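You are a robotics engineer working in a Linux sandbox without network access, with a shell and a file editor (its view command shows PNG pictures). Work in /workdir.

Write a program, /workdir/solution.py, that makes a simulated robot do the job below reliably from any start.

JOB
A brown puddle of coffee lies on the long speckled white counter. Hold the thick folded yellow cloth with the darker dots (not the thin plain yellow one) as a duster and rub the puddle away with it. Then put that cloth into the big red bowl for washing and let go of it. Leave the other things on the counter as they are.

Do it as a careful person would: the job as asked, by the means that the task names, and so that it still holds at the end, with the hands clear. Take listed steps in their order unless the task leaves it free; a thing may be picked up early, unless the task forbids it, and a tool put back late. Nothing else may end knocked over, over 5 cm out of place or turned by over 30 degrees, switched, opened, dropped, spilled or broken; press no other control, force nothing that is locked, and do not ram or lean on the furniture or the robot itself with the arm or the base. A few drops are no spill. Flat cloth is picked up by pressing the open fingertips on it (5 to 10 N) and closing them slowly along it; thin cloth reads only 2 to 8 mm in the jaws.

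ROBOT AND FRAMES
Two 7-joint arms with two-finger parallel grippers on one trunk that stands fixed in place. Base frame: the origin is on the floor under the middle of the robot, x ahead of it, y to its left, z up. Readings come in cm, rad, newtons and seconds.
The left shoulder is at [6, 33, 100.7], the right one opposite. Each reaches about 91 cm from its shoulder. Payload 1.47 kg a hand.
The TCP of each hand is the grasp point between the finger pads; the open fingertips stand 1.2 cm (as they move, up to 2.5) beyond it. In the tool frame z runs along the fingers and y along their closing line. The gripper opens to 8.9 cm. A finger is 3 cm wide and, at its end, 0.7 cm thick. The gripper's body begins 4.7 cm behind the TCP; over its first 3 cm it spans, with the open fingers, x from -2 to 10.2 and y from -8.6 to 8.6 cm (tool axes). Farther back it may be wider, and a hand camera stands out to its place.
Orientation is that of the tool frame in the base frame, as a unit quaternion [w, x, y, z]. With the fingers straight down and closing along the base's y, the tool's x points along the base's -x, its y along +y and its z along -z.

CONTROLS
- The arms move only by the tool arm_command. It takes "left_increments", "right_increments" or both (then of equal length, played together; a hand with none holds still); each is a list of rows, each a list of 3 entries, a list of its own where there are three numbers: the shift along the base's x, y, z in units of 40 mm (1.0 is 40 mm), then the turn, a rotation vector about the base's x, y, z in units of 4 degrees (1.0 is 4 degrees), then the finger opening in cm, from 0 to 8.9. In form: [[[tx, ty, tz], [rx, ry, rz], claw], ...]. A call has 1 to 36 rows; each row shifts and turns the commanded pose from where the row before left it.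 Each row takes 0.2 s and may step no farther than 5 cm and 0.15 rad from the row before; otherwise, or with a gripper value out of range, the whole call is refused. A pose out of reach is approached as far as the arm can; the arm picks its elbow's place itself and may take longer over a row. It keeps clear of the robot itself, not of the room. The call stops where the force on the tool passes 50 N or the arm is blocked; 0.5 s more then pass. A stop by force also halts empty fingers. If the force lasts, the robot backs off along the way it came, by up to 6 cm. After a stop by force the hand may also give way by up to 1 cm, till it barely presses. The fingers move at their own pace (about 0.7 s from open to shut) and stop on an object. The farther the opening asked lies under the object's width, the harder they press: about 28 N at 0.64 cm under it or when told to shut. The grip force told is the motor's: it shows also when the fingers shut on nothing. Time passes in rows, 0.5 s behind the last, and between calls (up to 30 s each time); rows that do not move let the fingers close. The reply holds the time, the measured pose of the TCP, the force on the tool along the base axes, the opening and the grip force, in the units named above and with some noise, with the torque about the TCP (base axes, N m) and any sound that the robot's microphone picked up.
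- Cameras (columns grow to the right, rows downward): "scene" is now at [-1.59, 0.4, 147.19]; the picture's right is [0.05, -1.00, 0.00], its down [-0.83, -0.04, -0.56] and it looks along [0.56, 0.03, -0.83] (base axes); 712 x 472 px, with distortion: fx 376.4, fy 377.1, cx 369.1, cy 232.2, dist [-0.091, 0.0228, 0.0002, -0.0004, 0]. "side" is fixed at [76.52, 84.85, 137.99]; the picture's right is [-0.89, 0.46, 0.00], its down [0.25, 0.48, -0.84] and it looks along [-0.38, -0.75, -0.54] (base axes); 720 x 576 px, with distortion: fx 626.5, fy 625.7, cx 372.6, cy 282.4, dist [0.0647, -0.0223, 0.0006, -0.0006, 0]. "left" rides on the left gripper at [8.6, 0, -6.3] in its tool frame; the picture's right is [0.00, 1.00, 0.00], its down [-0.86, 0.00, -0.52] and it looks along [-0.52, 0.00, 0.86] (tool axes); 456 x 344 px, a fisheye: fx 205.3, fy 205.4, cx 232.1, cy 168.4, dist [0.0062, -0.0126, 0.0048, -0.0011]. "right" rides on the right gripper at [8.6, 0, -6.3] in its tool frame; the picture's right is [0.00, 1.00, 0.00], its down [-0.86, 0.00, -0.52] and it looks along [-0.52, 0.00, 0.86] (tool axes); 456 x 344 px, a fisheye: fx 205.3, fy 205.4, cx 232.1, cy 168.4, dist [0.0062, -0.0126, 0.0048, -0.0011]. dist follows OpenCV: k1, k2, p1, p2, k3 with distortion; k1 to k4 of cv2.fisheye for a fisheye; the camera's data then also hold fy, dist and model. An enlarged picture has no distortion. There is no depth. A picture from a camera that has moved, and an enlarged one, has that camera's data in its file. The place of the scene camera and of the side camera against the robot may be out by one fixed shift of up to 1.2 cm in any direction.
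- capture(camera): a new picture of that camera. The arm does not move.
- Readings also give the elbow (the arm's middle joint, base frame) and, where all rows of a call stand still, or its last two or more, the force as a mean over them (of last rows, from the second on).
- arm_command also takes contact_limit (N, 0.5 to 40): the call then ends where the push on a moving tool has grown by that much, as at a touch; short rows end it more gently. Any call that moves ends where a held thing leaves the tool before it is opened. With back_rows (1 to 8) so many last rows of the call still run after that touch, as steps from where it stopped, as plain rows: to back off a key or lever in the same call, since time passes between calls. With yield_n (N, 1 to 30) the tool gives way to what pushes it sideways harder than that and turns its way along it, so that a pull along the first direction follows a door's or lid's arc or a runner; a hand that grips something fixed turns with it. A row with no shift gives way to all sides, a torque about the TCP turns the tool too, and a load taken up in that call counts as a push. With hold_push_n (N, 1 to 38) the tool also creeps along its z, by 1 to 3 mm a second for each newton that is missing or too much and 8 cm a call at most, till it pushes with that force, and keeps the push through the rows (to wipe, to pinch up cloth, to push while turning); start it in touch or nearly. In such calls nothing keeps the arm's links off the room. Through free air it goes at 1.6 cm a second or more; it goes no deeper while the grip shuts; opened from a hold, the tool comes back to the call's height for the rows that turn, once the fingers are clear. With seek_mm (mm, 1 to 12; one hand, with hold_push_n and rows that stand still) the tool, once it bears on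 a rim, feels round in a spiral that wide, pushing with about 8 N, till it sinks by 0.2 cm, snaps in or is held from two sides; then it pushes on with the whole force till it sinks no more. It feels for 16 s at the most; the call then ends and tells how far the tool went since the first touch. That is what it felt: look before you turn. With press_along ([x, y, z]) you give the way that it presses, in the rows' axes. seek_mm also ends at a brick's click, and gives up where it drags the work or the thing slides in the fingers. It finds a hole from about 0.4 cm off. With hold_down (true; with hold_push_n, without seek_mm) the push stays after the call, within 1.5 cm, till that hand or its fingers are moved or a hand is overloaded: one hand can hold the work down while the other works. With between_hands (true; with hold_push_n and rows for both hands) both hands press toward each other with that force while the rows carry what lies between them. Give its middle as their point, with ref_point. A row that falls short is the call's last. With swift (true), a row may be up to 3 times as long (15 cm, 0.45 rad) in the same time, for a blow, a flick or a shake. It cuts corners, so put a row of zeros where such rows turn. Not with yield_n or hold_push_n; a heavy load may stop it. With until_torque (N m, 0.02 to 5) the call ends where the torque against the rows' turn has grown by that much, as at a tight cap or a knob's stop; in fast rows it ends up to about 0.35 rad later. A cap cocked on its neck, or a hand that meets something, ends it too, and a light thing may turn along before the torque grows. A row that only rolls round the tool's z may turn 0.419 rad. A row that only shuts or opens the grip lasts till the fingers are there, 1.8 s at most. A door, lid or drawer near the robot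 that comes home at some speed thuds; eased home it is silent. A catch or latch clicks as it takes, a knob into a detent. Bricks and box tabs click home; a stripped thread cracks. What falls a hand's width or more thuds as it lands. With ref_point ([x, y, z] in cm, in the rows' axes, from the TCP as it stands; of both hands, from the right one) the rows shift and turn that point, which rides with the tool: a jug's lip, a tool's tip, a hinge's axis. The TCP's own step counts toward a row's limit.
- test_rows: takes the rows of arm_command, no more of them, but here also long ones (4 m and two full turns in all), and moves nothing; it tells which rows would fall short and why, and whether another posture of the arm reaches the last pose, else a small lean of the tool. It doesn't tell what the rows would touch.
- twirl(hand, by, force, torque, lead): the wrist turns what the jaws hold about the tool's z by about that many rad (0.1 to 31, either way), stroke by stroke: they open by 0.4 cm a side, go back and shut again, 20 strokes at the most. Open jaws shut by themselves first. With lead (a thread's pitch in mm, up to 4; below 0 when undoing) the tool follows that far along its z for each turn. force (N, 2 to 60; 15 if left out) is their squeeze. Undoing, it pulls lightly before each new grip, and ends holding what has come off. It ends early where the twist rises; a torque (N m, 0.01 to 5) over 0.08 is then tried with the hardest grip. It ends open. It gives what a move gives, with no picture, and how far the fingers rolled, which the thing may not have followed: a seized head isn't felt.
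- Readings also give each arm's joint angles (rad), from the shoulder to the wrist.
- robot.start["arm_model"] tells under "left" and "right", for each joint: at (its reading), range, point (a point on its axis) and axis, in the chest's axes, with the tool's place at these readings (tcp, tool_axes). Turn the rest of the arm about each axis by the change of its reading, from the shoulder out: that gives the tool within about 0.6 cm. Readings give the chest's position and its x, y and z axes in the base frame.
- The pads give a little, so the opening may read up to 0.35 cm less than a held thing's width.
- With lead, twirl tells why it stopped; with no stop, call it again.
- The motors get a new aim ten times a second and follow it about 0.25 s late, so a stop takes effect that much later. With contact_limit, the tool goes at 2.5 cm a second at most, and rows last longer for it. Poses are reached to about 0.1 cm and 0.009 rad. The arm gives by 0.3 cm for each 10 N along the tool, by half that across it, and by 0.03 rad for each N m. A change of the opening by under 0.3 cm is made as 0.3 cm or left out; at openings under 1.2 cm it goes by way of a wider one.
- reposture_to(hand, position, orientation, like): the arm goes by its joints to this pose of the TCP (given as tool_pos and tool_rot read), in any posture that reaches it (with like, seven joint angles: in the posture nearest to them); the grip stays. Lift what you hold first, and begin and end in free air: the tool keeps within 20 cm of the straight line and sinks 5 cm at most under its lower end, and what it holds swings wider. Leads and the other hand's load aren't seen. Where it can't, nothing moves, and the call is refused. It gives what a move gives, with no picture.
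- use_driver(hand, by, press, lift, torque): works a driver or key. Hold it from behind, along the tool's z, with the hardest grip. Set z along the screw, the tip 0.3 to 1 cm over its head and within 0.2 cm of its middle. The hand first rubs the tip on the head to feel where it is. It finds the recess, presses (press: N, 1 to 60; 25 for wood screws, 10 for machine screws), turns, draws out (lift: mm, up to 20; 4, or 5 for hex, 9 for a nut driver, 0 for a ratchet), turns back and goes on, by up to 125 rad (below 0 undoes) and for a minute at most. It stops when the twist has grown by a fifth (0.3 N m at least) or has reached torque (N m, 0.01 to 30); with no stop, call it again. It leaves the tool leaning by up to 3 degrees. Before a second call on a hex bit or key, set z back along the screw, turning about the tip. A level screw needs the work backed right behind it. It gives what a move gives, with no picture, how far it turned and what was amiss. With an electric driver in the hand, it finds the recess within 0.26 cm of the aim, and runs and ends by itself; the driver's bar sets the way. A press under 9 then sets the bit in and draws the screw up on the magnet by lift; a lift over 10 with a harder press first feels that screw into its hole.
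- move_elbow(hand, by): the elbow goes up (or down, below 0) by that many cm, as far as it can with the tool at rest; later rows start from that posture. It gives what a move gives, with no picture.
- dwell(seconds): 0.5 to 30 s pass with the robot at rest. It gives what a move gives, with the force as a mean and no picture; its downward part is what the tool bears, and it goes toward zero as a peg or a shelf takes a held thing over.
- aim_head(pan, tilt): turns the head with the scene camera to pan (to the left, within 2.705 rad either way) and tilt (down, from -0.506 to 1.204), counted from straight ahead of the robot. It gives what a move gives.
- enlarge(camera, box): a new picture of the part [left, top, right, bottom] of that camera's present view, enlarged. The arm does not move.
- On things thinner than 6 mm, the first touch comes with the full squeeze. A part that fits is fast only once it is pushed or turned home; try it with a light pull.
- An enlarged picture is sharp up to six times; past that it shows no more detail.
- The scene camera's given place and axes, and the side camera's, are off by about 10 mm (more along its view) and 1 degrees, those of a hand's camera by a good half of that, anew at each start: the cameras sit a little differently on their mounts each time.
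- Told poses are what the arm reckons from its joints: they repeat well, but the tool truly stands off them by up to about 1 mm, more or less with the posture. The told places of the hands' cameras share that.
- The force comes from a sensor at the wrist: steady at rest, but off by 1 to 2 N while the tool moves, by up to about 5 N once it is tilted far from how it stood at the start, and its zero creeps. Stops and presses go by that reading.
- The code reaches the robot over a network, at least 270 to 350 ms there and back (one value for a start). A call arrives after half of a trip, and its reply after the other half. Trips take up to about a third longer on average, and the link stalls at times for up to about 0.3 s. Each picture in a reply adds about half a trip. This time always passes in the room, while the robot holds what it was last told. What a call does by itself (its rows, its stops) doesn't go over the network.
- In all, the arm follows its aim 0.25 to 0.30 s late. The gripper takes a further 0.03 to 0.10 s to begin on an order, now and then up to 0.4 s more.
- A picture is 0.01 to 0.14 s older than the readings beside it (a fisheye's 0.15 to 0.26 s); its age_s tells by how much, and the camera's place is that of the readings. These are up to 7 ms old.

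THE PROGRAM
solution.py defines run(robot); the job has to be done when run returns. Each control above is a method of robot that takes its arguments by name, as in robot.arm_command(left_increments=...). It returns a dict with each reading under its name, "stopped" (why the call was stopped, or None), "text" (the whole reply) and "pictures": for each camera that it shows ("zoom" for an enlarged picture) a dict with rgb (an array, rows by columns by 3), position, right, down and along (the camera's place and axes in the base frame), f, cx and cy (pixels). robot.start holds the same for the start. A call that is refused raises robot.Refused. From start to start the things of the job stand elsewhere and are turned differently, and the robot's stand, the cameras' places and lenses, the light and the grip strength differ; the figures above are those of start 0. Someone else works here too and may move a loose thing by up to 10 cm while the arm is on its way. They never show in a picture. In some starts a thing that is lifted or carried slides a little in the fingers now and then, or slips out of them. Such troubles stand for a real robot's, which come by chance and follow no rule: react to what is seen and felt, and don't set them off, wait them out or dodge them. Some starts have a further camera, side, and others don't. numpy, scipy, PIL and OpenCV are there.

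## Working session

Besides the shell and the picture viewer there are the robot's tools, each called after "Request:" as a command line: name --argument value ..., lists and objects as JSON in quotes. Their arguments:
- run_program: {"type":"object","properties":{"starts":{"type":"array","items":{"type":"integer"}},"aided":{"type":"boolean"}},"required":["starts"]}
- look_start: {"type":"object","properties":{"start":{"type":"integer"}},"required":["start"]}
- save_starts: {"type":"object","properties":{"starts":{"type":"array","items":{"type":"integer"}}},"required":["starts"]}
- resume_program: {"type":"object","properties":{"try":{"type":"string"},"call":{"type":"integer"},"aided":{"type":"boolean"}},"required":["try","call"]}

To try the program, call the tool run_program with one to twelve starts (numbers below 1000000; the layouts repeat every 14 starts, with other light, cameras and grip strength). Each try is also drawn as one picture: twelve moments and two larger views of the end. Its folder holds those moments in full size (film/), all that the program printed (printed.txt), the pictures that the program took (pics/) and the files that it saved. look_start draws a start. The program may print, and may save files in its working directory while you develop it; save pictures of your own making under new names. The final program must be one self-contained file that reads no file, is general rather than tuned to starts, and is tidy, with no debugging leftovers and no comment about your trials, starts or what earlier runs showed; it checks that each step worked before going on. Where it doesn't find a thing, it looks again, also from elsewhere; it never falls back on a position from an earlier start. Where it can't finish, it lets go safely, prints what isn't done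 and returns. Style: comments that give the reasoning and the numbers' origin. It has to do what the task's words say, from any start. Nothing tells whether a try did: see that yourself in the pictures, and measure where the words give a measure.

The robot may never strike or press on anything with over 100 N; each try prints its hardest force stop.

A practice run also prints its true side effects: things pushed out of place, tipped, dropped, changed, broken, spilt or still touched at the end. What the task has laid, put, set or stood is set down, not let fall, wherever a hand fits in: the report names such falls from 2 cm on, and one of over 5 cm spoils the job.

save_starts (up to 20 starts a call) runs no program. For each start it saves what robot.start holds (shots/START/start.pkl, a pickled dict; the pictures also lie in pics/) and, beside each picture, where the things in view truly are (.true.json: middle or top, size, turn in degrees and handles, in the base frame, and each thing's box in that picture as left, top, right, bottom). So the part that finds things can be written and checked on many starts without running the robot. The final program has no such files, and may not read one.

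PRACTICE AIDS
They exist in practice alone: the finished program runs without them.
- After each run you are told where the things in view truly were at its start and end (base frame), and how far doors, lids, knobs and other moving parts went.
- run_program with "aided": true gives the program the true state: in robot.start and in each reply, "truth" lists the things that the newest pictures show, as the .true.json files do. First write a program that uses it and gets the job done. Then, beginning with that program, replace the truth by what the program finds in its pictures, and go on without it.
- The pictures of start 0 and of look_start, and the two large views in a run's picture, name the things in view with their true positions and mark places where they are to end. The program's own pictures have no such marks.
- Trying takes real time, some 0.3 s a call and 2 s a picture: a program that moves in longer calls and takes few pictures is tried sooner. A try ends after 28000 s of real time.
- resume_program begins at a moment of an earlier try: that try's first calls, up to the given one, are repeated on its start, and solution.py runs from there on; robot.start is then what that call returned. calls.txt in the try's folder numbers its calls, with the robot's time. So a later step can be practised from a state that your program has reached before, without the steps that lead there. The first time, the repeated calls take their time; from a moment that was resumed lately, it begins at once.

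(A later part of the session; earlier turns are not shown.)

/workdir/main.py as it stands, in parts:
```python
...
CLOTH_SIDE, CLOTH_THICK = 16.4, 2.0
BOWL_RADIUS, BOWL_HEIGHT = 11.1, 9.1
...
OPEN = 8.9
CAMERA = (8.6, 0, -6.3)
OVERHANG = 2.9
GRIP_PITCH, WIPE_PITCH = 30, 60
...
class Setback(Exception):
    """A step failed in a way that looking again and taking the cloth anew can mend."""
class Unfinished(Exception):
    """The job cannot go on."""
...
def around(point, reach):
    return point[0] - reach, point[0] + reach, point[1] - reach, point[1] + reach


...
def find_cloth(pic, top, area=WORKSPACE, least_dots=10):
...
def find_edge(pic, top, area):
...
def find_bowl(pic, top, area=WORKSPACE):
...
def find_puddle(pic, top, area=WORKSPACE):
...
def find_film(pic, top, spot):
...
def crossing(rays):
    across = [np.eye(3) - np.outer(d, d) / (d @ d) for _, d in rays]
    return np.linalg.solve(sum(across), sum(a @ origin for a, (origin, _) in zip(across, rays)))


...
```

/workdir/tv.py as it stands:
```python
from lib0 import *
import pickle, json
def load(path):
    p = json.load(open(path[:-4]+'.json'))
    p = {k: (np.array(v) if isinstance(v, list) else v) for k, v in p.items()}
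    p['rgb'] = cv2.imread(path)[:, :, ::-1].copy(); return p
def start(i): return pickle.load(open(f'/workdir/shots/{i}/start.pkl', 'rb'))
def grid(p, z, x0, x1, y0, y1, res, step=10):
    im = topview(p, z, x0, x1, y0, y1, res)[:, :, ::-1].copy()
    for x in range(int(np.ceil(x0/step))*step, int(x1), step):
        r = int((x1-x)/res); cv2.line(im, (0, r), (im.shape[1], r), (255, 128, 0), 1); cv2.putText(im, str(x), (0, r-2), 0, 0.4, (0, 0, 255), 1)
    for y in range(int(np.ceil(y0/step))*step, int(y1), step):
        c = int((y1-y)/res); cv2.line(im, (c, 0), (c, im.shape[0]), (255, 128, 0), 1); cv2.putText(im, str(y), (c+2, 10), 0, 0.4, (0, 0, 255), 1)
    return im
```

```bash
cd /workdir && ls && cat main.py && cat hook.py
```

```text
e1.py
e2.py
e3.py
e4.py
e5.py
e6.py
e7.py
hook.py
kin.py
lib0.py
main.py
mont.py
pics
runs
see.py
shots
solution.py
start0
t1.py
t2.py
t3.py
t4.py
tv.py
v
"""Rub the coffee puddle away with the dotted yellow cloth, then lay the cloth in the red bowl.

The folded cloth is too stiff to be pinched up from above. So the right hand slides it until it
overhangs the counter's front edge, and the left hand takes it there by its faces, wipes with it
and lays it in the bowl. Lengths are in cm, angles in degrees, forces in N, all in the base frame.
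"""
from collections import namedtuple

import cv2
import numpy as np
from scipy.spatial.transform import Rotation as Rot

CLOTH_SIDE, CLOTH_THICK = 16.4, 2.0
BOWL_RADIUS, BOWL_HEIGHT = 11.1, 9.1
WORKSPACE = (20, 100, -85, 85)
OPEN = 8.9
CAMERA = (8.6, 0, -6.3)
OVERHANG = 2.9
GRIP_PITCH, WIPE_PITCH = 30, 60

Cloth = namedtuple('Cloth', 'centre yaw depth width flat dots points')


class Setback(Exception):
    """A step failed in a way that looking again and taking the cloth anew can mend."""


class Unfinished(Exception):
    """The job cannot go on."""


# ---------------------------------------------------------------- seeing

def project(pic, points):
    d = points - pic['position']
    x, y, z = d @ pic['right'], d @ pic['down'], d @ pic['along']
    k = pic.get('dist')
    r = np.hypot(x, y) + 1e-9
    angle = np.arctan2(r, z)
    if pic.get('model') == 'fisheye':
        bent = angle * np.polyval([k[3], k[2], k[1], k[0], 1], angle ** 2)
        a, b = x / r * bent, y / r * bent
    else:
        a, b = x / np.maximum(z, 0.1), y / np.maximum(z, 0.1)
        if k is not None:
            r2 = a * a + b * b
            gain = np.polyval([k[4], k[1], k[0], 1], r2)
            a, b = (a * gain + 2 * k[2] * a * b + k[3] * (r2 + 2 * a * a),
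                    b * gain + 2 * k[3] * a * b + k[2] * (r2 + 2 * b * b))
    u, v = pic['f'] * a + pic['cx'], pic.get('fy', pic['f']) * b + pic['cy']
    rows, cols = pic['rgb'].shape[:2]
    seen = (angle < 1.07) & (u >= 0) & (u <= cols - 1) & (v >= 0) & (v <= rows - 1)
    return u.astype(np.float32), v.astype(np.float32), seen


def white_of(pic):
    px = cv2.blur(pic['rgb'], (5, 5))[::3, ::3].reshape(-1, 3).astype(np.float32) + 1
    px = px[px.min(1) > 0.7 * px.max(1)]
    if len(px) < 100:
        return np.float32([220, 220, 220])
    return np.median(px[px.sum(1) >= np.percentile(px.sum(1), 70)], axis=0)


def around(point, reach):
    return point[0] - reach, point[0] + reach, point[1] - reach, point[1] + reach


class Plan:
    CELL = 0.2

    def __init__(self, pic, z, area):
        self.x, self.y = np.meshgrid(np.arange(area[0], area[1], self.CELL),
                                     np.arange(area[2], area[3], self.CELL), indexing='ij')
        u, v, self.seen = project(pic, np.dstack([self.x, self.y, np.full_like(self.x, z)]))
        self.rgb = cv2.remap(pic['rgb'], u, v, cv2.INTER_LINEAR) / white_of(pic)
        self.rgb[~self.seen] = 0
        self.hue, self.sat, self.val = cv2.split(cv2.cvtColor(self.rgb, cv2.COLOR_RGB2HSV))
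        self.yellow = self.coloured(53, 14, 0.3)
        self.brown = self.coloured(25, 14, 0.35)
        self.red = self.coloured(0, 13, 0.45)

    def coloured(self, hue, spread, saturation):
        return (abs((self.hue - hue + 180) % 360 - 180) < spread) & (self.sat > saturation) & (self.val > 0.2)

    def blur(self, image, cm):
        return cv2.GaussianBlur(image.astype(np.float32), (0, 0), cm / self.CELL)

    def disc(self, radius):
        n = 2 * round(radius / self.CELL) + 1
        return cv2.getStructuringElement(cv2.MORPH_ELLIPSE, (n, n))

    def grow(self, mask, cm):
        return (cv2.dilate if cm > 0 else cv2.erode)(mask.astype(np.uint8), self.disc(abs(cm))) > 0

    def blobs(self, mask, least, most):
        mask = self.grow(self.grow(self.grow(mask, 0.4), -1.0), 0.6)
        count, labels, stats, _ = cv2.connectedComponentsWithStats(mask.astype(np.uint8))
        return [labels == i for i in range(1, count) if least < stats[i, cv2.CC_STAT_AREA] * self.CELL ** 2 < most]

    def points(self, mask):
        return np.column_stack([self.x[mask], self.y[mask]]).astype(np.float32)


def find_cloth(pic, top, area=WORKSPACE, least_dots=10):
    plan = Plan(pic, top + CLOTH_THICK, area)
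    light = plan.rgb[..., 0] + plan.rgb[..., 1]
    found = []
    for blob in plan.blobs(plan.yellow, 60, 600):
        inner = plan.grow(blob, -1.4)
        shade = plan.blur(light, 0.3) * plan.blur(inner, 1.2) / (plan.blur(light * inner, 1.2) + 1e-6)
        dots = np.count_nonzero(inner & (shade < 0.99) & (shade == cv2.erode(shade, plan.disc(1.0))))
        points = plan.points(blob)
        centre, size, angle = cv2.minAreaRect(points)
        yaw = (angle + 45) % 90 - 45
        depth, width = size if round((angle - yaw) / 90) % 2 == 0 else size[::-1]
        flat = max(abs(depth - CLOTH_SIDE), abs(width - CLOTH_SIDE)) < 2.2
        if dots >= least_dots:
            found.append(Cloth(np.array(centre), yaw, depth, width, flat, dots, points))
    return max(found, key=lambda cloth: cloth.dots, default=None)


def find_edge(pic, top, area):
    plan = Plan(pic, top, area)
    light = np.minimum(plan.blur(plan.val, 0.2), 1.0)
    usable = plan.grow(plan.seen & (plan.sat < 0.25), -0.6)
    rows = len(plan.x)
    best, edge = 0.08, None
    for slope in np.arange(-0.15, 0.151, 0.01):
        row = np.round((plan.x - area[0] - slope * (plan.y - plan.y.mean())) / plan.CELL).astype(int)
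        ok = usable & (row >= 0) & (row < rows)
        count = np.bincount(row[ok], minlength=rows)
        profile = np.bincount(row[ok], light[ok], rows) / np.maximum(count, 1)
        for i in range(4, rows - 30):
            step = profile[i:i + 4].mean() - profile[i - 4:i].mean()
            if step > best and count[i - 4:i + 30].min() > 40 and profile[i + 2:i + 30].min() > 0.65:
                best, edge = step, area[0] + (i - 0.5) * plan.CELL
    return edge


def find_bowl(pic, top, area=WORKSPACE):
    plan = Plan(pic, top + BOWL_HEIGHT, area)
    n = int((BOWL_RADIUS + 1.5) / plan.CELL)
    r = np.hypot(*np.mgrid[-n:n + 1, -n:n + 1]) * plan.CELL - BOWL_RADIUS
    inside, outside = (r > -1.5) & (r <= 0), (r > 0) & (r <= 1.5)
    ring = inside / inside.sum() - outside / outside.sum()
    score = cv2.filter2D(plan.red.astype(np.float32), -1, ring, borderType=cv2.BORDER_CONSTANT)
    at = np.unravel_index(score.argmax(), score.shape)
    return np.array([plan.x[at], plan.y[at]]) if score[at] > 0.35 else None


def find_puddle(pic, top, area=WORKSPACE):
    plan = Plan(pic, top, area)
    bare = (plan.sat < 0.2) & (plan.blur(plan.val, 0.5) > 0.6)
    found = []
    for blob in plan.blobs(plan.brown, 15, 250):
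        surroundings = plan.grow(blob, 3.5) & ~plan.grow(blob, 1.5) & ~plan.yellow
        if plan.grow(blob, -2.2).any() and bare[surroundings].mean() > 0.8:
            found.append(plan.points(blob))
    return max(found, key=len, default=None)


def find_film(pic, top, spot):
    plan = Plan(pic, top, around(spot, 10))
    counter = plan.seen & ~plan.grow(plan.yellow | plan.red, 1.5) & (plan.blur(plan.val, 0.5) > 0.3)
    green, blue = (plan.blur(plan.rgb[..., i] * counter, 0.6) for i in (1, 2))
    tint = 1 - blue / (green + 1e-6)
    distance = np.hypot(plan.x - spot[0], plan.y - spot[1])
    tint -= np.median(tint[counter & (distance > 7.5)])
    inner = counter & (distance < 7.5)
    print('   film max %.3f p90 %.3f seen %.2f' % (tint[inner].max(), np.percentile(tint[inner], 90), counter[distance < 6].mean()))  #DBG
    return plan.points(inner & (tint > 0.03))


def crossing(rays):
    across = [np.eye(3) - np.outer(d, d) / (d @ d) for _, d in rays]
    return np.linalg.solve(sum(across), sum(a @ origin for a, (origin, _) in zip(across, rays)))


# ---------------------------------------------------------------- moving

def pointing_down(yaw=0.0):
    return Rot.from_euler('z', yaw, degrees=True) * Rot.from_quat([0, 1, 0, 0])


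def pointing_ahead(pitch):
    return Rot.from_euler('y', pitch - 90, degrees=True) * pointing_down(90)


def lower_fingertip(opening):
    return np.array([0, opening / 2, np.sqrt(5.5 ** 2 - (opening / 2 - 0.9) ** 2) - 3.0])


def jaw_pose(fingertip, opening):
    turn = pointing_ahead(GRIP_PITCH)
    return np.array(fingertip) - turn.apply(lower_fingertip(opening)), turn, opening


class Arm:
    def __init__(self, robot, side):
        self.robot, self.side = robot, side
        self.note(robot.start)
        self.home = self.pos
        self.claw = OPEN

    def note(self, reply):
        w, x, y, z = reply[self.side + '_tool_rot']
        self.pos, self.rot = np.array(reply[self.side + '_tool_pos'], float), Rot.from_quat([x, y, z, w])
        self.width = reply[self.side + '_gripper_width']

    def follow(self, poses, step, settle=0, **options):
        pos, rot, claw = self.pos, self.rot, self.claw
        rows = [[[0, 0, 0], [0, 0, 0], claw]] * settle
        for goal, turn, opening in poses:
            shift, spin = np.array(goal, float) - pos, (turn * rot.inv()).as_rotvec(degrees=True)
            n = int(np.ceil(max(1, np.linalg.norm(shift) / step, np.linalg.norm(spin) / min(6.5, 3.5 * step),
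                                abs(opening - claw) / 0.8)))
            rows += [[(shift / n / 4).tolist(), (spin / n / 4).tolist(), float(c)]
                     for c in np.linspace(claw, opening, n + 1)[1:]]
            pos, rot, claw = pos + shift, turn, opening
        self.claw = claw
        for i in range(0, len(rows), 36):
            reply = self.robot.arm_command(**{self.side + '_increments': rows[i:i + 36]}, **options)
            self.note(reply)
            if reply['stopped']:
                return reply['stopped']
        return None

    def go(self, goal, turn=None, opening=None, step=4.0, slack=0.8):
        pose = goal, self.rot if turn is None else turn, self.claw if opening is None else opening
        for _ in range(3):
            stopped = self.follow([pose], step)
            self.check_hold()
            if np.linalg.norm(self.pos - goal) < slack:
                return
            if stopped and 'left the tool' not in stopped:
                break
        raise Setback(f'the {self.side} hand did not get to {np.round(goal)}: {stopped or "out of reach"}')

    def feel(self, shift, limit=3, step=0.3):
        stopped = self.follow([(self.pos + shift, self.rot, self.claw)], step, contact_limit=limit)
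        return stopped is not None

    def grip(self, opening):
        self.claw = opening
        self.follow([], 1, settle=3)

    def check_hold(self):
        if self.claw == 0 and self.width < CLOTH_THICK / 2:
            raise Setback('the cloth is not in the fingers')

    def look(self):
        return self.robot.capture(camera=self.side)['pictures'][self.side]


# ---------------------------------------------------------------- the job

class Job:
    def __init__(self, robot):
        self.robot = robot
        self.left, self.right = Arm(robot, 'left'), Arm(robot, 'right')
        self.top = self.edge = self.puddle = self.bowl = self.cloth = None
        self.top_felt = self.wiped = self.placed = False

    def scene(self):
        return self.robot.capture(camera='scene')['pictures']['scene']

    def views(self):
        yield self.right.look()
        yield self.left.look()
        yield self.scene()
        for arm, y in ((self.right, -45), (self.left, 45), (self.right, -15), (self.left, 15)):
            if arm.claw > 0:
                arm.go([arm.home[0], y, arm.home[2]], pointing_down())
                yield arm.look()
            self.robot.aim_head(pan=y / 100, tilt=0.9)
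            yield self.scene()

    def search(self, name, finder, first=()):
        for pictures in (first, self.views()):
            for pic in pictures:
                found = finder(pic)
                if found is not None:
                    return found
        raise Unfinished(f'the {name} was not found')

    def survey(self):
        left, right, scene = (self.robot.start['pictures'][name] for name in ('left', 'right', 'scene'))
        guess, rays = 85, []

        def sight(pic):
            puddle = find_puddle(pic, guess)
            if puddle is not None and all(np.linalg.norm(pic['position'] - origin) > 15 for origin, _ in rays):
                rays.append((pic['position'], np.r_[puddle.mean(0), guess] - pic['position']))
            return crossing(rays)[2] if len(rays) > 1 else None

        self.top = self.search('puddle', sight, (right, left, scene))
        self.puddle = self.search('puddle', lambda pic: find_puddle(pic, self.top), (right, left, scene))
        self.cloth = self.search('dotted cloth', lambda pic: find_cloth(pic, self.top), (right, scene, left)).centre
        self.bowl = self.search('red bowl', lambda pic: find_bowl(pic, self.top), (left, scene, right))
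        x, y = self.puddle.mean(0)
        self.edge = self.search("counter's edge", lambda pic: find_edge(pic, self.top, (x - 35, x, y - 30, y + 30)),
                                (right, left, scene))

    def look_down(self, arm, y):
        turn = pointing_down(-30 if arm is self.right else 30)
        arm.go([self.edge + 2, y, self.top + 28] - turn.apply(CAMERA), turn, OPEN, slack=6)
        return arm.look()

    def look_at_cloth(self):
        for _ in range(4):
            pic = self.look_down(self.right, self.cloth[1])
            cloth = find_cloth(pic, self.top, around(self.cloth, 30))
            if cloth is None:
                self.cloth = self.search('dotted cloth', lambda pic: find_cloth(pic, self.top)).centre
                continue
            y = self.cloth[1]
            self.cloth = cloth.centre
            if abs(cloth.centre[1] - y) < 6:
                self.edge = find_edge(pic, self.top, (self.edge - 4, self.edge + 10, y - 22, y + 22)) or self.edge
                puddle = find_puddle(pic, self.top, around(self.puddle.mean(0), 15))
                if puddle is not None and len(puddle) > 0.75 * len(self.puddle):
                    self.puddle = puddle
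                return cloth
        raise Setback('the cloth was not seen from above')

    def slide_cloth_to_edge(self):
        arm = self.right
        for _ in range(7):
            cloth = self.look_at_cloth()
            goal = np.array([self.edge - OVERHANG + cloth.depth / 2, self.puddle[:, 1].min() - CLOTH_SIDE / 2 - 3.5])
            miss = goal - cloth.centre
            print('cloth', cloth.centre.round(1), 'yaw %.0f d %.1f w %.1f n %d edge %.1f' % (cloth.yaw, cloth.depth, cloth.width, cloth.dots, self.edge), 'miss', miss.round(1))  #DBG
            if self.top_felt and abs(miss[0]) < 0.6 and abs(miss[1]) < 3 and abs(cloth.yaw) < 7:
                return
            arm.go([*cloth.centre, self.top + 14], pointing_down(-22 + cloth.yaw / 2))
            arm.go([*cloth.centre, self.top + (4.5 if self.top_felt else 8.5)])
            touched = arm.feel([0, 0, -3 if self.top_felt else -10])
            top = self.top if self.top_felt else arm.pos[2] - lower_fingertip(OPEN)[2] - CLOTH_THICK
            pic = arm.look()
            under = find_cloth(pic, top, around(arm.pos, 22), least_dots=0)
            if under is not None:
                foot = pic['position'][:2]
                off = foot + (under.centre - foot) * CLOTH_SIDE / np.sqrt(under.depth * under.width) - arm.pos[:2]
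                print('  touch %.1f' % arm.pos[2], off.round(1), round(under.yaw - cloth.yaw))  #DBG
            if touched and under is not None and np.linalg.norm(off) < 2.2:
                miss += 0.3 * miss / max(np.linalg.norm(miss), 0.3)
                self.top, self.top_felt = top, True
                arm.follow([(arm.pos + [*miss, 0], pointing_down(-22 - cloth.yaw / 2), OPEN)], 1.2, settle=3, hold_push_n=7)
                self.cloth = goal
            else: PRINT('cloth not under the fingers')  #DBG
            arm.go(arm.pos + [0, 0, 6])
        raise Setback('the cloth does not come to lie on the edge')

    def grip_cloth(self):
        arm, top, y = self.left, self.top, self.cloth[1]
        bowl = find_bowl(arm.look(), top)
        self.bowl = self.bowl if bowl is None else bowl
        self.right.go([self.edge + 17, y - 22, top + 27], Rot.from_euler('x', 75, degrees=True) * pointing_down(-90), slack=6)
        before = find_cloth(self.right.look(), top, around(self.cloth, 25), least_dots=0)
        arm.go([self.edge - 5, y + 14, top + 25], pointing_ahead(90), 7.0)
        arm.go([self.edge - 8, y + 3, top + 17], pointing_ahead(50), step=3)
        arm.go(*jaw_pose([self.edge - 7, y, top - 2.7], 7.0), step=3)
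        cloth = find_cloth(self.right.look(), top, around(self.cloth, 25), least_dots=0)
        print('bowl side', find_bowl(self.right.look(), top, around(self.bowl, 25)), self.right.pos)  #DBG
        if cloth is not None: print('watch', (before.centre - self.cloth).round(1), (cloth.centre - before.centre).round(1), round(cloth.yaw))  #DBG
        if cloth is None or np.linalg.norm(cloth.centre - self.cloth) > 2.5 or abs(cloth.yaw) > 12:
            raise Setback('the cloth has been moved')
        arm.go(*jaw_pose([self.edge - 2, y, top - 2.7], 7.0), step=1)
        if not arm.feel([4, 0, 0]):
            raise Setback("the counter's edge was not felt")
        edge = (arm.pos + arm.rot.apply(lower_fingertip(7.0)))[0]
        arm.follow([jaw_pose([edge - 0.4, y, top - 2.4], 7.0), jaw_pose([edge - 0.4, y, top + 1.0], 4.6),
                    jaw_pose([edge + 0.8, y, top + 1.4], 3.2), jaw_pose([edge + 0.8, y, top + 1.5], 2.0)], 0.6)
        arm.grip(0)
        print('edge felt %.2f width %.2f' % (edge, arm.width))  #DBG
        arm.check_hold()

    def wipe(self):
        arm, top = self.left, self.top
        spot = self.puddle.mean(0)
        start = arm.pos[1]
        arm.go([spot[0] - 8.2 + 1.5, start, top + 6.2], pointing_ahead(WIPE_PITCH), step=0.8)
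        arm.feel([0, 0, -3])
        print('bowl side', self.bowl.round(1), find_bowl(self.right.look(), top, around(self.bowl, 25)))  #DBG
        end = min(spot[1] + 5, self.bowl[1] - 20)
        for lane in (1.5, 1.5, 0, -1.5, -1.5):
            x, z = spot[0] - 8.2 + lane, arm.pos[2]
            arm.follow([([x, end, z], arm.rot, 0), ([x, start, z], arm.rot, 0)], 1.5, settle=2,
                       hold_push_n=6, press_along=[0, 0, -1])
            arm.check_hold()
        film = find_film(self.right.look(), top, spot)
        self.wiped = True

    def put_in_bowl(self):
        arm, top = self.left, self.top
        carry = top + BOWL_HEIGHT + 20.5
        arm.go([self.edge + 12, arm.pos[1], carry], pointing_ahead(WIPE_PITCH), step=2)
        for _ in range(4):
            aim = self.bowl
            arm.go([aim[0] - 4.5, aim[1], carry], step=2.5)
            self.bowl = self.search('red bowl', lambda pic: find_bowl(pic, top), [arm.look()])
            print('bowl', aim.round(1), self.bowl.round(1))  #DBG
            if np.linalg.norm(self.bowl - aim) < 1.2:
                break
        arm.go([self.bowl[0] - 4.5, self.bowl[1], carry - 8], step=1.5)
        arm.feel([0, 0, top + BOWL_HEIGHT + 1.5 - arm.pos[2]], limit=6, step=0.5)
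        print('down', arm.pos, arm.width)  #DBG
        arm.check_hold()
        arm.grip(4.0)
        arm.go(arm.pos + [-4, 0, 12], step=1.5)
        arm.go([self.bowl[0] - 4.5, self.bowl[1], carry])
        pic = arm.look()
        bowl, cloth = find_bowl(pic, top), find_cloth(pic, top + 5, least_dots=0)
        print('end', bowl, cloth.centre.round(1), np.linalg.norm(cloth.points - bowl, axis=1).max().round(1))  #DBG
        self.placed = True

    def back_off(self):
        arm = self.left
        if arm.claw == 0:
            arm.grip(7.0)
        if arm.pos[2] < self.top + 5:
            arm.go([self.edge - 8, *arm.pos[1:]], step=1.5)
        arm.go([*arm.pos[:2], max(arm.pos[2], self.top + 25)], pointing_ahead(90) if arm.pos[2] < arm.home[2] - 1 else None, step=3)
        arm.go(arm.home, pointing_down(), OPEN)


def run(robot):
    job = Job(robot)
    job.survey()
    for _ in range(3):
        try:
            job.slide_cloth_to_edge()
            job.grip_cloth()
            if not job.wiped:
                job.wipe()
            job.put_in_bowl()
            return
        except Setback as why:
            PRINT('SETBACK', why, job.left.pos, job.left.width)
            job.back_off()
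            job.scene(); job.left.look()  #DBG
            if 'fingers' in str(why): return  #DBG


import builtins
def print(*a):
    with open('log.txt', 'a') as f: builtins.print(*a, file=f)
def PRINT(*a):
    print(*a); builtins.print(*a)
_run = run
def run(robot):
    class Spy:
        def __getattr__(s, name):
            f = getattr(robot, name)
            if name != 'capture': return f
            def g(**kw):
                rep = f(**kw); t = rep.get('truth')
                if t:
                    t = t['things'] if isinstance(t, dict) else t
                    now = {a['name'][:4]: (a['centre'], a['yaw'], a['tilt']) for a in t if a['name'] in ('folded cleaning cloth', 'drip bowl')}
                    new = {k: v for k, v in now.items() if k not in last or np.abs(np.subtract(v[0], last[k][0])).max() > 0.35}
                    if new: print('      T', new); last.update(new)
                return rep
            return g
    last = {}
    _run(Spy())
```

```bash
cd /workdir && cat kin.py && ls runs | tail -20 && ls runs/*012* | head -30
```

```text
from tv import *
M = start(0)['arm_model']; CH = np.array([0, 0, 100.7])
def fk(h, q):
    m = M[h]; R = np.eye(3); t = np.zeros(3); pts = []; axs = []
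    for a, p, q0, qi in zip(m['axis'], m['point'], m['at'], q):
        a = np.array(a); a = a/np.linalg.norm(a); p = np.array(p)
        pts.append(R@p+t+CH); axs.append(R@a)
        Ri = Rot.from_rotvec(a*(qi-q0)).as_matrix()
        t = R@(p-Ri@p)+t; R = R@Ri
    return R@np.array(m['tcp'])+t+CH, R@np.array(m['tool_axes']).T, np.array(pts), np.array(axs)
def ik(h, p, R, q, it=100):
    q = np.array(q, float); R = R.as_matrix()
    for _ in range(it):
        P, Rc, pts, axs = fk(h, q)
        e = np.r_[(p-P)/30, Rot.from_matrix(R@Rc.T).as_rotvec()]
        if np.linalg.norm(e) < 1e-4: return q, True
        J = np.vstack([np.cross(axs, P-pts).T/30, axs.T])
        dq = J.T@np.linalg.solve(J@J.T+1e-3*np.eye(6), e); q += dq*min(1, 0.3/np.abs(dq).max())
    return q, False
def aim(yaw, pitch, roll):
    # fingers point along yaw, pitched down; roll=+1: camera on the left side
    return Rot.from_euler('z', yaw, degrees=True)*Rot.from_euler('y', pitch-90, degrees=True)*down(-90*roll)
def follow(h, poses, q):
    P, R, _, _ = fk(h, q); R = Rot.from_matrix(R)
    for p, R1 in poses:
        rv = (R1*R.inv()).as_rotvec()
        for s in np.linspace(0, 1, 21)[1:]:
            q, ok = ik(h, P+(np.array(p)-P)*s, Rot.from_rotvec(rv*s)*R, q)
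        P = np.array(p, float); R = R1
        _, _, pts, _ = fk(h, q)
        print(ok, np.round(q, 2), 'elbow', pts[3].round(), 'wrist', pts[4].round())
    return q
if __name__ == '__main__':
    print(np.round(aim(0, 10, 1).as_matrix(), 2))
    for roll in (1, -1):
      for yaw in (0, -25):
        print('left', roll, yaw)
        follow('left', [([35, 0, 100], aim(yaw, 90, roll)), ([30, -10, 95], aim(yaw, 45, roll)), ([27, -15, 84], aim(yaw, 15, roll)), ([32, -17, 81], aim(yaw, 15, roll)),
           ([40, -17, 90], aim(yaw, 45, roll)), ([45, 0, 90], aim(0, 45, roll)), ([45, 10, 105], aim(60, 45, roll)), ([47, 30, 93], aim(60, 40, roll))], M['left']['at'])
010_start3
010_start6
011_start10
011_start11
011_start12
011_start14
011_start16
011_start5
011_start7
011_start9
012_start1001
012_start1002
012_start1003
012_start1004
012_start1005
012_start1006
012_start1007
012_start1008
012_start1009
012_start1010
runs/012_start1001:
calls.txt
film
film.png
log.txt
pics
printed.txt
solution.py

runs/012_start1002:
calls.txt
film
film.png
log.txt
pics
printed.txt
solution.py

runs/012_start1003:
calls.txt
film
film.png
log.txt
pics
printed.txt
solution.py

runs/012_start1004:
calls.txt
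film
```

View /workdir/start0/pics/000_side.png

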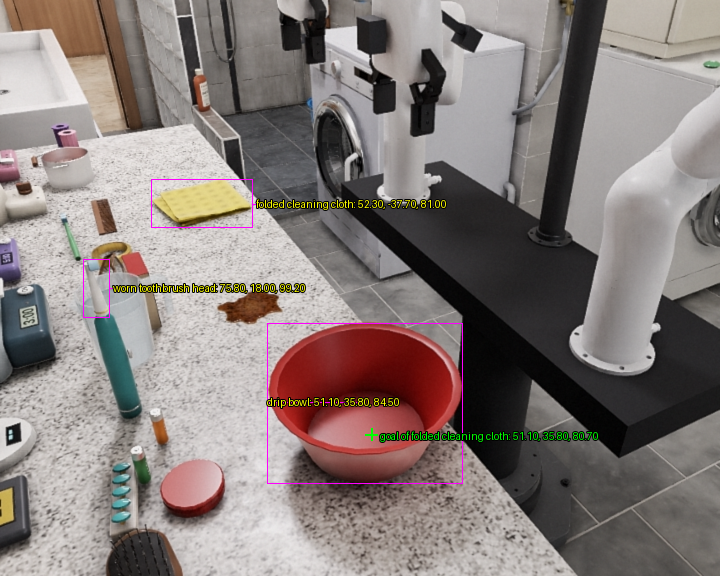

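```bash
cd /workdir && cp main.py main_v1.py && python3 - <<'EOF'
s = open('main.py').read()
head = s[:s.index('# ---------------------------------------------------------------- moving')]
head = '\n'.join(l for l in head.split('\n') if '#DBG' not in l)
body = '''# ---------------------------------------------------------------- moving

def pointing_down(yaw=0.0):
    return Rot.from_euler('z', yaw, degrees=True) * Rot.from_quat([0, 1, 0, 0])


def pointing_ahead(pitch):
    return Rot.from_euler('y', pitch - 90, degrees=True) * pointing_down(90)


def lower_fingertip(opening):
    return np.array([0, opening / 2, np.sqrt(5.5 ** 2 - (opening / 2 - 0.9) ** 2) - 3.0])


def jaw_pose(fingertip, opening):
    turn = pointing_ahead(GRIP_PITCH)
    return np.array(fingertip) - turn.apply(lower_fingertip(opening)), turn, opening


class Arm:
    def __init__(self, robot, side):
        self.robot, self.side = robot, side
        self.note(robot.start)
        self.home = self.pos
        self.claw = OPEN

    def note(self, reply):
        w, x, y, z = reply[self.side + '_tool_rot']
        self.pos, self.rot = np.array(reply[self.side + '_tool_pos'], float), Rot.from_quat([x, y, z, w])
        self.width = reply[self.side + '_gripper_width']

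    def follow(self, poses, step, settle=0, **options):
        pos, rot, claw = self.pos, self.rot, self.claw
        rows = [[[0, 0, 0], [0, 0, 0], claw]] * settle
        for goal, turn, opening in poses:
            shift, spin = np.array(goal, float) - pos, (turn * rot.inv()).as_rotvec(degrees=True)
            n = int(np.ceil(max(1, np.linalg.norm(shift) / step, np.linalg.norm(spin) / min(6.5, 3.5 * step),
                                abs(opening - claw) / 0.8)))
            rows += [[(shift / n / 4).tolist(), (spin / n / 4).tolist(), float(c)]
                     for c in np.linspace(claw, opening, n + 1)[1:]]
            pos, rot, claw = pos + shift, turn, opening
        self.claw = claw
        for i in range(0, len(rows), 36):
            reply = self.robot.arm_command(**{self.side + '_increments': rows[i:i + 36]}, **options)
            self.note(reply)
            if reply['stopped']:
                return reply['stopped']
        return None

    def go(self, goal, turn=None, opening=None, step=4.0, slack=0.8):
        pose = goal, self.rot if turn is None else turn, self.claw if opening is None else opening
        for _ in range(3):
            stopped = self.follow([pose], step)
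            self.check_hold()
            if np.linalg.norm(self.pos - goal) < slack:
                return
            if stopped and 'left the tool' not in stopped:
                break
        raise Setback(f'the {self.side} hand did not get to {np.round(goal)}: {stopped or "out of reach"}')

    def reposture(self, goal, turn, like):
        try:
            self.note(self.robot.reposture_to(hand=self.side, position=[float(c) for c in goal],
                                              orientation=np.roll(turn.as_quat(), 1).tolist(), like=like))
        except self.robot.Refused:
            self.go(goal, turn, slack=6)

    def feel(self, shift, limit=3, step=0.3):
        stopped = self.follow([(self.pos + shift, self.rot, self.claw)], step, contact_limit=limit)
        return stopped is not None

    def grip(self, opening):
        self.claw = opening
        self.follow([], 1, settle=3)

    def holds_cloth(self):
        return self.claw == 0 and self.width > CLOTH_THICK / 2

    def check_hold(self):
        if self.claw == 0 and not self.holds_cloth():
            raise Setback('the cloth is not in the fingers')

    def look(self):
        return self.robot.capture(camera=self.side)['pictures'][self.side]


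# ---------------------------------------------------------------- the job

class Job:
    def __init__(self, robot):
        self.robot = robot
        self.left, self.right = Arm(robot, 'left'), Arm(robot, 'right')
        self.top = self.edge = self.puddle = self.bowl = self.cloth = None
        self.top_felt = self.rubbed = self.clean = self.placed = False

    def scene(self):
        return self.robot.capture(camera='scene')['pictures']['scene']

    def views(self):
        yield self.right.look()
        yield self.left.look()
        yield self.scene()
        for arm, y in ((self.right, -45), (self.left, 45), (self.right, -15), (self.left, 15)):
            if arm.claw > 0:
                arm.go([arm.home[0], y, arm.home[2]], pointing_down(), slack=20)
                yield arm.look()
            self.robot.aim_head(pan=y / 100, tilt=0.9)
            yield self.scene()

    def search(self, name, finder, first=()):
        for pictures in (first, self.views()):
            for pic in pictures:
                found = finder(pic)
                if found is not None:
                    return found
        raise Unfinished(f'the {name} was not found')

    def survey(self):
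        left, right, scene = (self.robot.start['pictures'][name] for name in ('left', 'right', 'scene'))
        guess, rays = 85, []

        def sight(pic):
            puddle = find_puddle(pic, guess)
            if puddle is not None and all(np.linalg.norm(pic['position'] - origin) > 15 for origin, _ in rays):
                rays.append((pic['position'], np.r_[puddle.mean(0), guess] - pic['position']))
            return crossing(rays)[2] if len(rays) > 1 else None

        self.top = self.search('puddle', sight, (right, left, scene))
        self.puddle = self.search('puddle', lambda pic: find_puddle(pic, self.top), (right, left, scene))
        self.cloth = self.search('dotted cloth', lambda pic: find_cloth(pic, self.top), (right, scene, left)).centre
        self.bowl = self.search('red bowl', lambda pic: find_bowl(pic, self.top), (left, scene, right))
        x, y = self.puddle.mean(0)
        self.edge = self.search("counter's edge", lambda pic: find_edge(pic, self.top, (x - 35, x, y - 30, y + 30)),
                                (right, left, scene))

    def follow_bowl(self, pic, slack):
        bowl = find_bowl(pic, self.top, around(self.bowl, 30))
        moved = bowl is not None and np.linalg.norm(bowl - self.bowl) > slack
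        if moved:
            self.bowl = bowl
        return moved

    def look_down(self, arm, y):
        turn = pointing_down(-30 if arm is self.right else 30)
        arm.go([self.edge + 2, y, self.top + 28] - turn.apply(CAMERA), turn, OPEN, slack=6)
        return arm.look()

    def look_at_cloth(self):
        for _ in range(4):
            pic = self.look_down(self.right, self.cloth[1])
            cloth = find_cloth(pic, self.top, around(self.cloth, 30))
            if cloth is None:
                self.cloth = self.search('dotted cloth', lambda pic: find_cloth(pic, self.top)).centre
                continue
            y = self.cloth[1]
            self.cloth = cloth.centre
            if abs(cloth.centre[1] - y) < 6:
                self.edge = find_edge(pic, self.top, (self.edge - 4, self.edge + 10, y - 22, y + 22)) or self.edge
                puddle = find_puddle(pic, self.top, around(self.puddle.mean(0), 15))
                if puddle is not None and len(puddle) > 0.75 * len(self.puddle):
                    self.puddle = puddle
                return cloth
        raise Setback('the cloth was not seen from above')

    def slide_cloth_to_edge(self):
        arm = self.right
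        for _ in range(7):
            cloth = self.look_at_cloth()
            goal = np.array([self.edge - OVERHANG + cloth.depth / 2, self.puddle[:, 1].min() - CLOTH_SIDE / 2 - 2.5])
            miss = goal - cloth.centre
            if self.top_felt and abs(miss[0]) < 0.6 and abs(miss[1]) < 2.5 and abs(cloth.yaw) < 7:
                return
            arm.go([*cloth.centre, self.top + 14], pointing_down(-22 + cloth.yaw / 2))
            arm.go([*cloth.centre, self.top + (4.5 if self.top_felt else 8.5)])
            touched = arm.feel([0, 0, -3 if self.top_felt else -10])
            top = self.top if self.top_felt else arm.pos[2] - lower_fingertip(OPEN)[2] - CLOTH_THICK
            if touched and self.fingers_on_cloth(arm, top):
                miss += 0.3 * miss / max(np.linalg.norm(miss), 0.3)
                self.top, self.top_felt = top, True
                arm.follow([(arm.pos + [*miss, 0], pointing_down(-22 - cloth.yaw / 2), OPEN)], 1.2, settle=3, hold_push_n=7)
                self.cloth = goal
            arm.go(arm.pos + [0, 0, 6])
        raise Setback('the cloth does not come to lie on the edge')

    def fingers_on_cloth(self, arm, top):
        pic = arm.look()
        cloth = find_cloth(pic, top, around(arm.pos, 22), least_dots=0)
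        if cloth is None:
            return False
        foot = pic['position'][:2]
        centre = foot + (cloth.centre - foot) * CLOTH_SIDE / np.sqrt(cloth.depth * cloth.width)
        return np.linalg.norm(centre - arm.pos[:2]) < 3

    def grip_cloth(self):
        arm, top, y = self.left, self.top, self.cloth[1]
        self.follow_bowl(arm.look(), 0)
        sideways = Rot.from_euler('x', 75, degrees=True) * pointing_down(-90)
        self.right.reposture([self.edge + 8, y - 22, top + 30], sideways, ELBOW_OUT)
        self.right.go([self.edge + 17, y - 22, top + 27], sideways, slack=6)
        arm.go([self.edge - 5, y + 14, top + 25], pointing_ahead(90), 7.0)
        arm.go([self.edge - 8, y + 3, top + 17], pointing_ahead(50), step=3)
        arm.go(*jaw_pose([self.edge - 7, y, top - 2.7], 7.0), step=3)
        cloth = find_cloth(self.right.look(), top, around(self.cloth, 25), least_dots=0)
        if cloth is None or np.linalg.norm(cloth.centre - self.cloth) > 2.5 or abs(cloth.yaw) > 12:
            raise Setback('the cloth has been moved')
        arm.go(*jaw_pose([self.edge - 2, y, top - 2.7], 7.0), step=1)
        if not arm.feel([4, 0, 0]):
            raise Setback("the counter's edge was not felt")
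        edge = (arm.pos + arm.rot.apply(lower_fingertip(7.0)))[0]
        arm.follow([jaw_pose([edge - 0.4, y, top - 2.4], 7.0), jaw_pose([edge - 0.4, y, top + 1.0], 4.6),
                    jaw_pose([edge + 0.8, y, top + 1.4], 3.2), jaw_pose([edge + 0.8, y, top + 1.5], 2.0)], 0.6)
        arm.grip(0)
        arm.check_hold()

    def wipe(self):
        arm, top = self.left, self.top
        spot, start = self.puddle.mean(0), arm.pos[1]
        arm.go([spot[0] - 8.2 + 1.5, start, top + 6.2], pointing_ahead(WIPE_PITCH), step=0.8)
        arm.feel([0, 0, -3])
        lanes = spot[0] + np.array([1.5, 1.5, 0, -1.5, -1.5])
        pic = self.right.look()
        for _ in range(4):
            self.follow_bowl(pic, 4)
            end = min(spot[1] + 5, self.bowl[1] - 19)
            for x in lanes - 8.2:
                z = arm.pos[2]
                arm.follow([([x, end, z], arm.rot, 0), ([x, start, z], arm.rot, 0)], 1.5, settle=2,
                           hold_push_n=6, press_along=[0, 0, -1])
                arm.check_hold()
            pic = self.right.look()
            film = find_film(pic, top, spot)
            self.clean = len(film) < 10
            if self.clean:
                break
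            lanes = np.clip(np.percentile(film[:, 0], [85, 50, 15]), spot[0] - 4, spot[0] + 4)
        self.rubbed = True

    def lower_into_bowl(self):
        arm, rim = self.left, self.top + BOWL_HEIGHT
        carry, behind = rim + 20.5, 3.0
        for _ in range(6):
            aim = self.bowl
            arm.go([aim[0] - behind, aim[1], carry], step=2.5)
            self.bowl = self.search('red bowl', lambda pic: find_bowl(pic, self.top), [arm.look()])
            if np.linalg.norm(self.bowl - aim) > 1.2:
                continue
            arm.go([self.bowl[0] - behind, self.bowl[1], carry - 2], step=1.5)
            arm.feel([0, 0, rim + 1.5 - arm.pos[2]], limit=6, step=0.5)
            arm.check_hold()
            moved = self.follow_bowl(self.right.look(), 4)
            if arm.pos[2] < rim + 6 and not moved:
                return
            arm.go([*arm.pos[:2], carry], step=2)
            behind -= 0 if moved else 2
        raise Setback('the cloth does not go down into the bowl')

    def put_in_bowl(self):
        arm = self.left
        carry = self.top + BOWL_HEIGHT + 20.5
        y = min(self.puddle[:, 1].mean() - 4, self.bowl[1] - 26)
        arm.go([self.edge + 12, y, carry], pointing_ahead(WIPE_PITCH), step=2, slack=2)
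        self.lower_into_bowl()
        arm.grip(4.0)
        arm.go(arm.pos + [-4, 0, 12], step=1.5)
        arm.go([self.bowl[0] - 4.5, self.bowl[1], carry])
        pic = arm.look()
        self.follow_bowl(pic, 0)
        cloth = find_cloth(pic, self.top + 5, around(self.bowl, 25), least_dots=0)
        self.placed = cloth is not None and np.linalg.norm(cloth.centre - self.bowl) < BOWL_RADIUS / 2
        if not self.placed:
            raise Setback('the cloth is not in the bowl')

    def back_off(self):
        arm = self.left
        if arm.holds_cloth() and arm.pos[2] > self.top + 8:
            x, y = self.puddle.mean(0)
            y = min(y, self.bowl[1] - 26)
            arm.follow([([*arm.pos[:2], arm.home[2]], arm.rot, 0), ([x, y, arm.home[2]], arm.rot, 0),
                        ([x - 8.2, y, self.top + 6.2], arm.rot, 0)], 2)
        if arm.claw == 0:
            arm.grip(7.0)
        if arm.pos[2] < self.top + 5:
            arm.go([self.edge - 8, *arm.pos[1:]], step=1.5)
        arm.go([*arm.pos[:2], max(arm.pos[2], self.top + 25)], pointing_ahead(90) if arm.pos[2] < arm.home[2] - 1 else None, step=3)
        arm.go(arm.home, pointing_down(), OPEN)


def run(robot):
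    job = Job(robot)
    try:
        job.survey()
        for _ in range(4):
            try:
                job.slide_cloth_to_edge()
                job.grip_cloth()
                if not job.rubbed:
                    job.wipe()
                job.put_in_bowl()
                break
            except Setback as why:
                print('Taking the cloth anew:', why)
                job.back_off()
    except (Setback, Unfinished, robot.Refused) as why:
        print('Stopped:', why)
    if not job.clean:
        print('Not done: the puddle is not rubbed away.')
    if not job.placed:
        print('Not done: the cloth is not in the bowl.')
'''
head = head.replace("GRIP_PITCH, WIPE_PITCH = 30, 60\n", "GRIP_PITCH, WIPE_PITCH = 30, 60\nELBOW_OUT = [-1.18, 0.74, 0.9, 1.42, 0.66, 1.71, -1.93]\n")
open('main.py', 'w').write(head + body)
EOF
cat > hook.py <<'EOF'


# ======== practice hook
import builtins, sys
np.set_printoptions(precision=2, suppress=True, linewidth=200)
def LOG(*a):
    with open('log.txt', 'a') as f: builtins.print(*a, file=f)
def print(*a):
    LOG('PRINT', *a); builtins.print(*a)
def _short(r):
    if isinstance(r, Cloth): return 'c %s yaw %.0f d %.1f w %.1f n %d' % (r.centre, r.yaw, r.depth, r.width, r.dots)
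    if isinstance(r, np.ndarray) and r.ndim == 2: return 'n=%d %s' % (len(r), r.mean(0) if len(r) else '')
    return r
def _wrap(name):
    f = globals()[name]
    def g(*a, **k):
        r = f(*a, **k); LOG('   ', name, _short(r)); return r
    globals()[name] = g
for _n in ('find_cloth', 'find_bowl', 'find_film', 'find_edge', 'find_puddle'): _wrap(_n)
STAGE = ['']
def _wrapm(name):
    f = getattr(Job, name)
    def g(self, *a, **k):
        LOG(name, 'top', self.top); STAGE.append(name)
        try: r = f(self, *a, **k)
        finally: STAGE.pop()
        if r is not None: LOG('  ->', name, _short(r))
        return r
    setattr(Job, name, g)
for _n in [n for n in vars(Job) if not n.startswith('_') and n not in ('views', 'scene', 'look_down', 'search', 'follow_bowl') and callable(getattr(Job, n))]: _wrapm(_n)
_run = run
TAMPER = None
def run(robot):
    last = {}
    class Spy:
        Refused = robot.Refused
        def __getattr__(s, name):
            f = getattr(robot, name)
            if not callable(f): return f
            def g(**kw):
                try: rep = TAMPER(robot, name, kw) if TAMPER else None; rep = rep or f(**kw)
                except robot.Refused as e: LOG('      REFUSED', name, e); raise
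                if name in ('arm_command', 'reposture_to'):
                    h = kw.get('hand') or ('left' if 'left_increments' in kw else 'right')
                    LOG('      %s %s t=%.0f' % (name[:3], h[0], rep['clock']), np.array(rep[h + '_tool_pos']), 'w', rep[h + '_gripper_width'], 'F', np.array(rep[h + '_contact_force']), 'elb', np.round(rep[h + '_elbow']), *([np.array(rep[h + '_joint angles'])] if h == 'right' else []), rep['stopped'] or '')
                t = rep.get('truth')
                if t:
                    t = t['things'] if isinstance(t, dict) else t
                    now = {a['name'][:4]: (a['centre'], a['yaw'], a['tilt']) for a in t if a['name'] in ('folded cleaning cloth', 'drip bowl')}
                    new = {k: v for k, v in now.items() if k not in last or np.abs(np.subtract(v[0], last[k][0])).max() > 0.35}
                    if new: LOG('      T', new); last.update(new)
                return rep
            return g
    _run(Spy())
EOF
cat main.py hook.py > solution.py && python3 -c "import solution"
```

```text
(no output)
```

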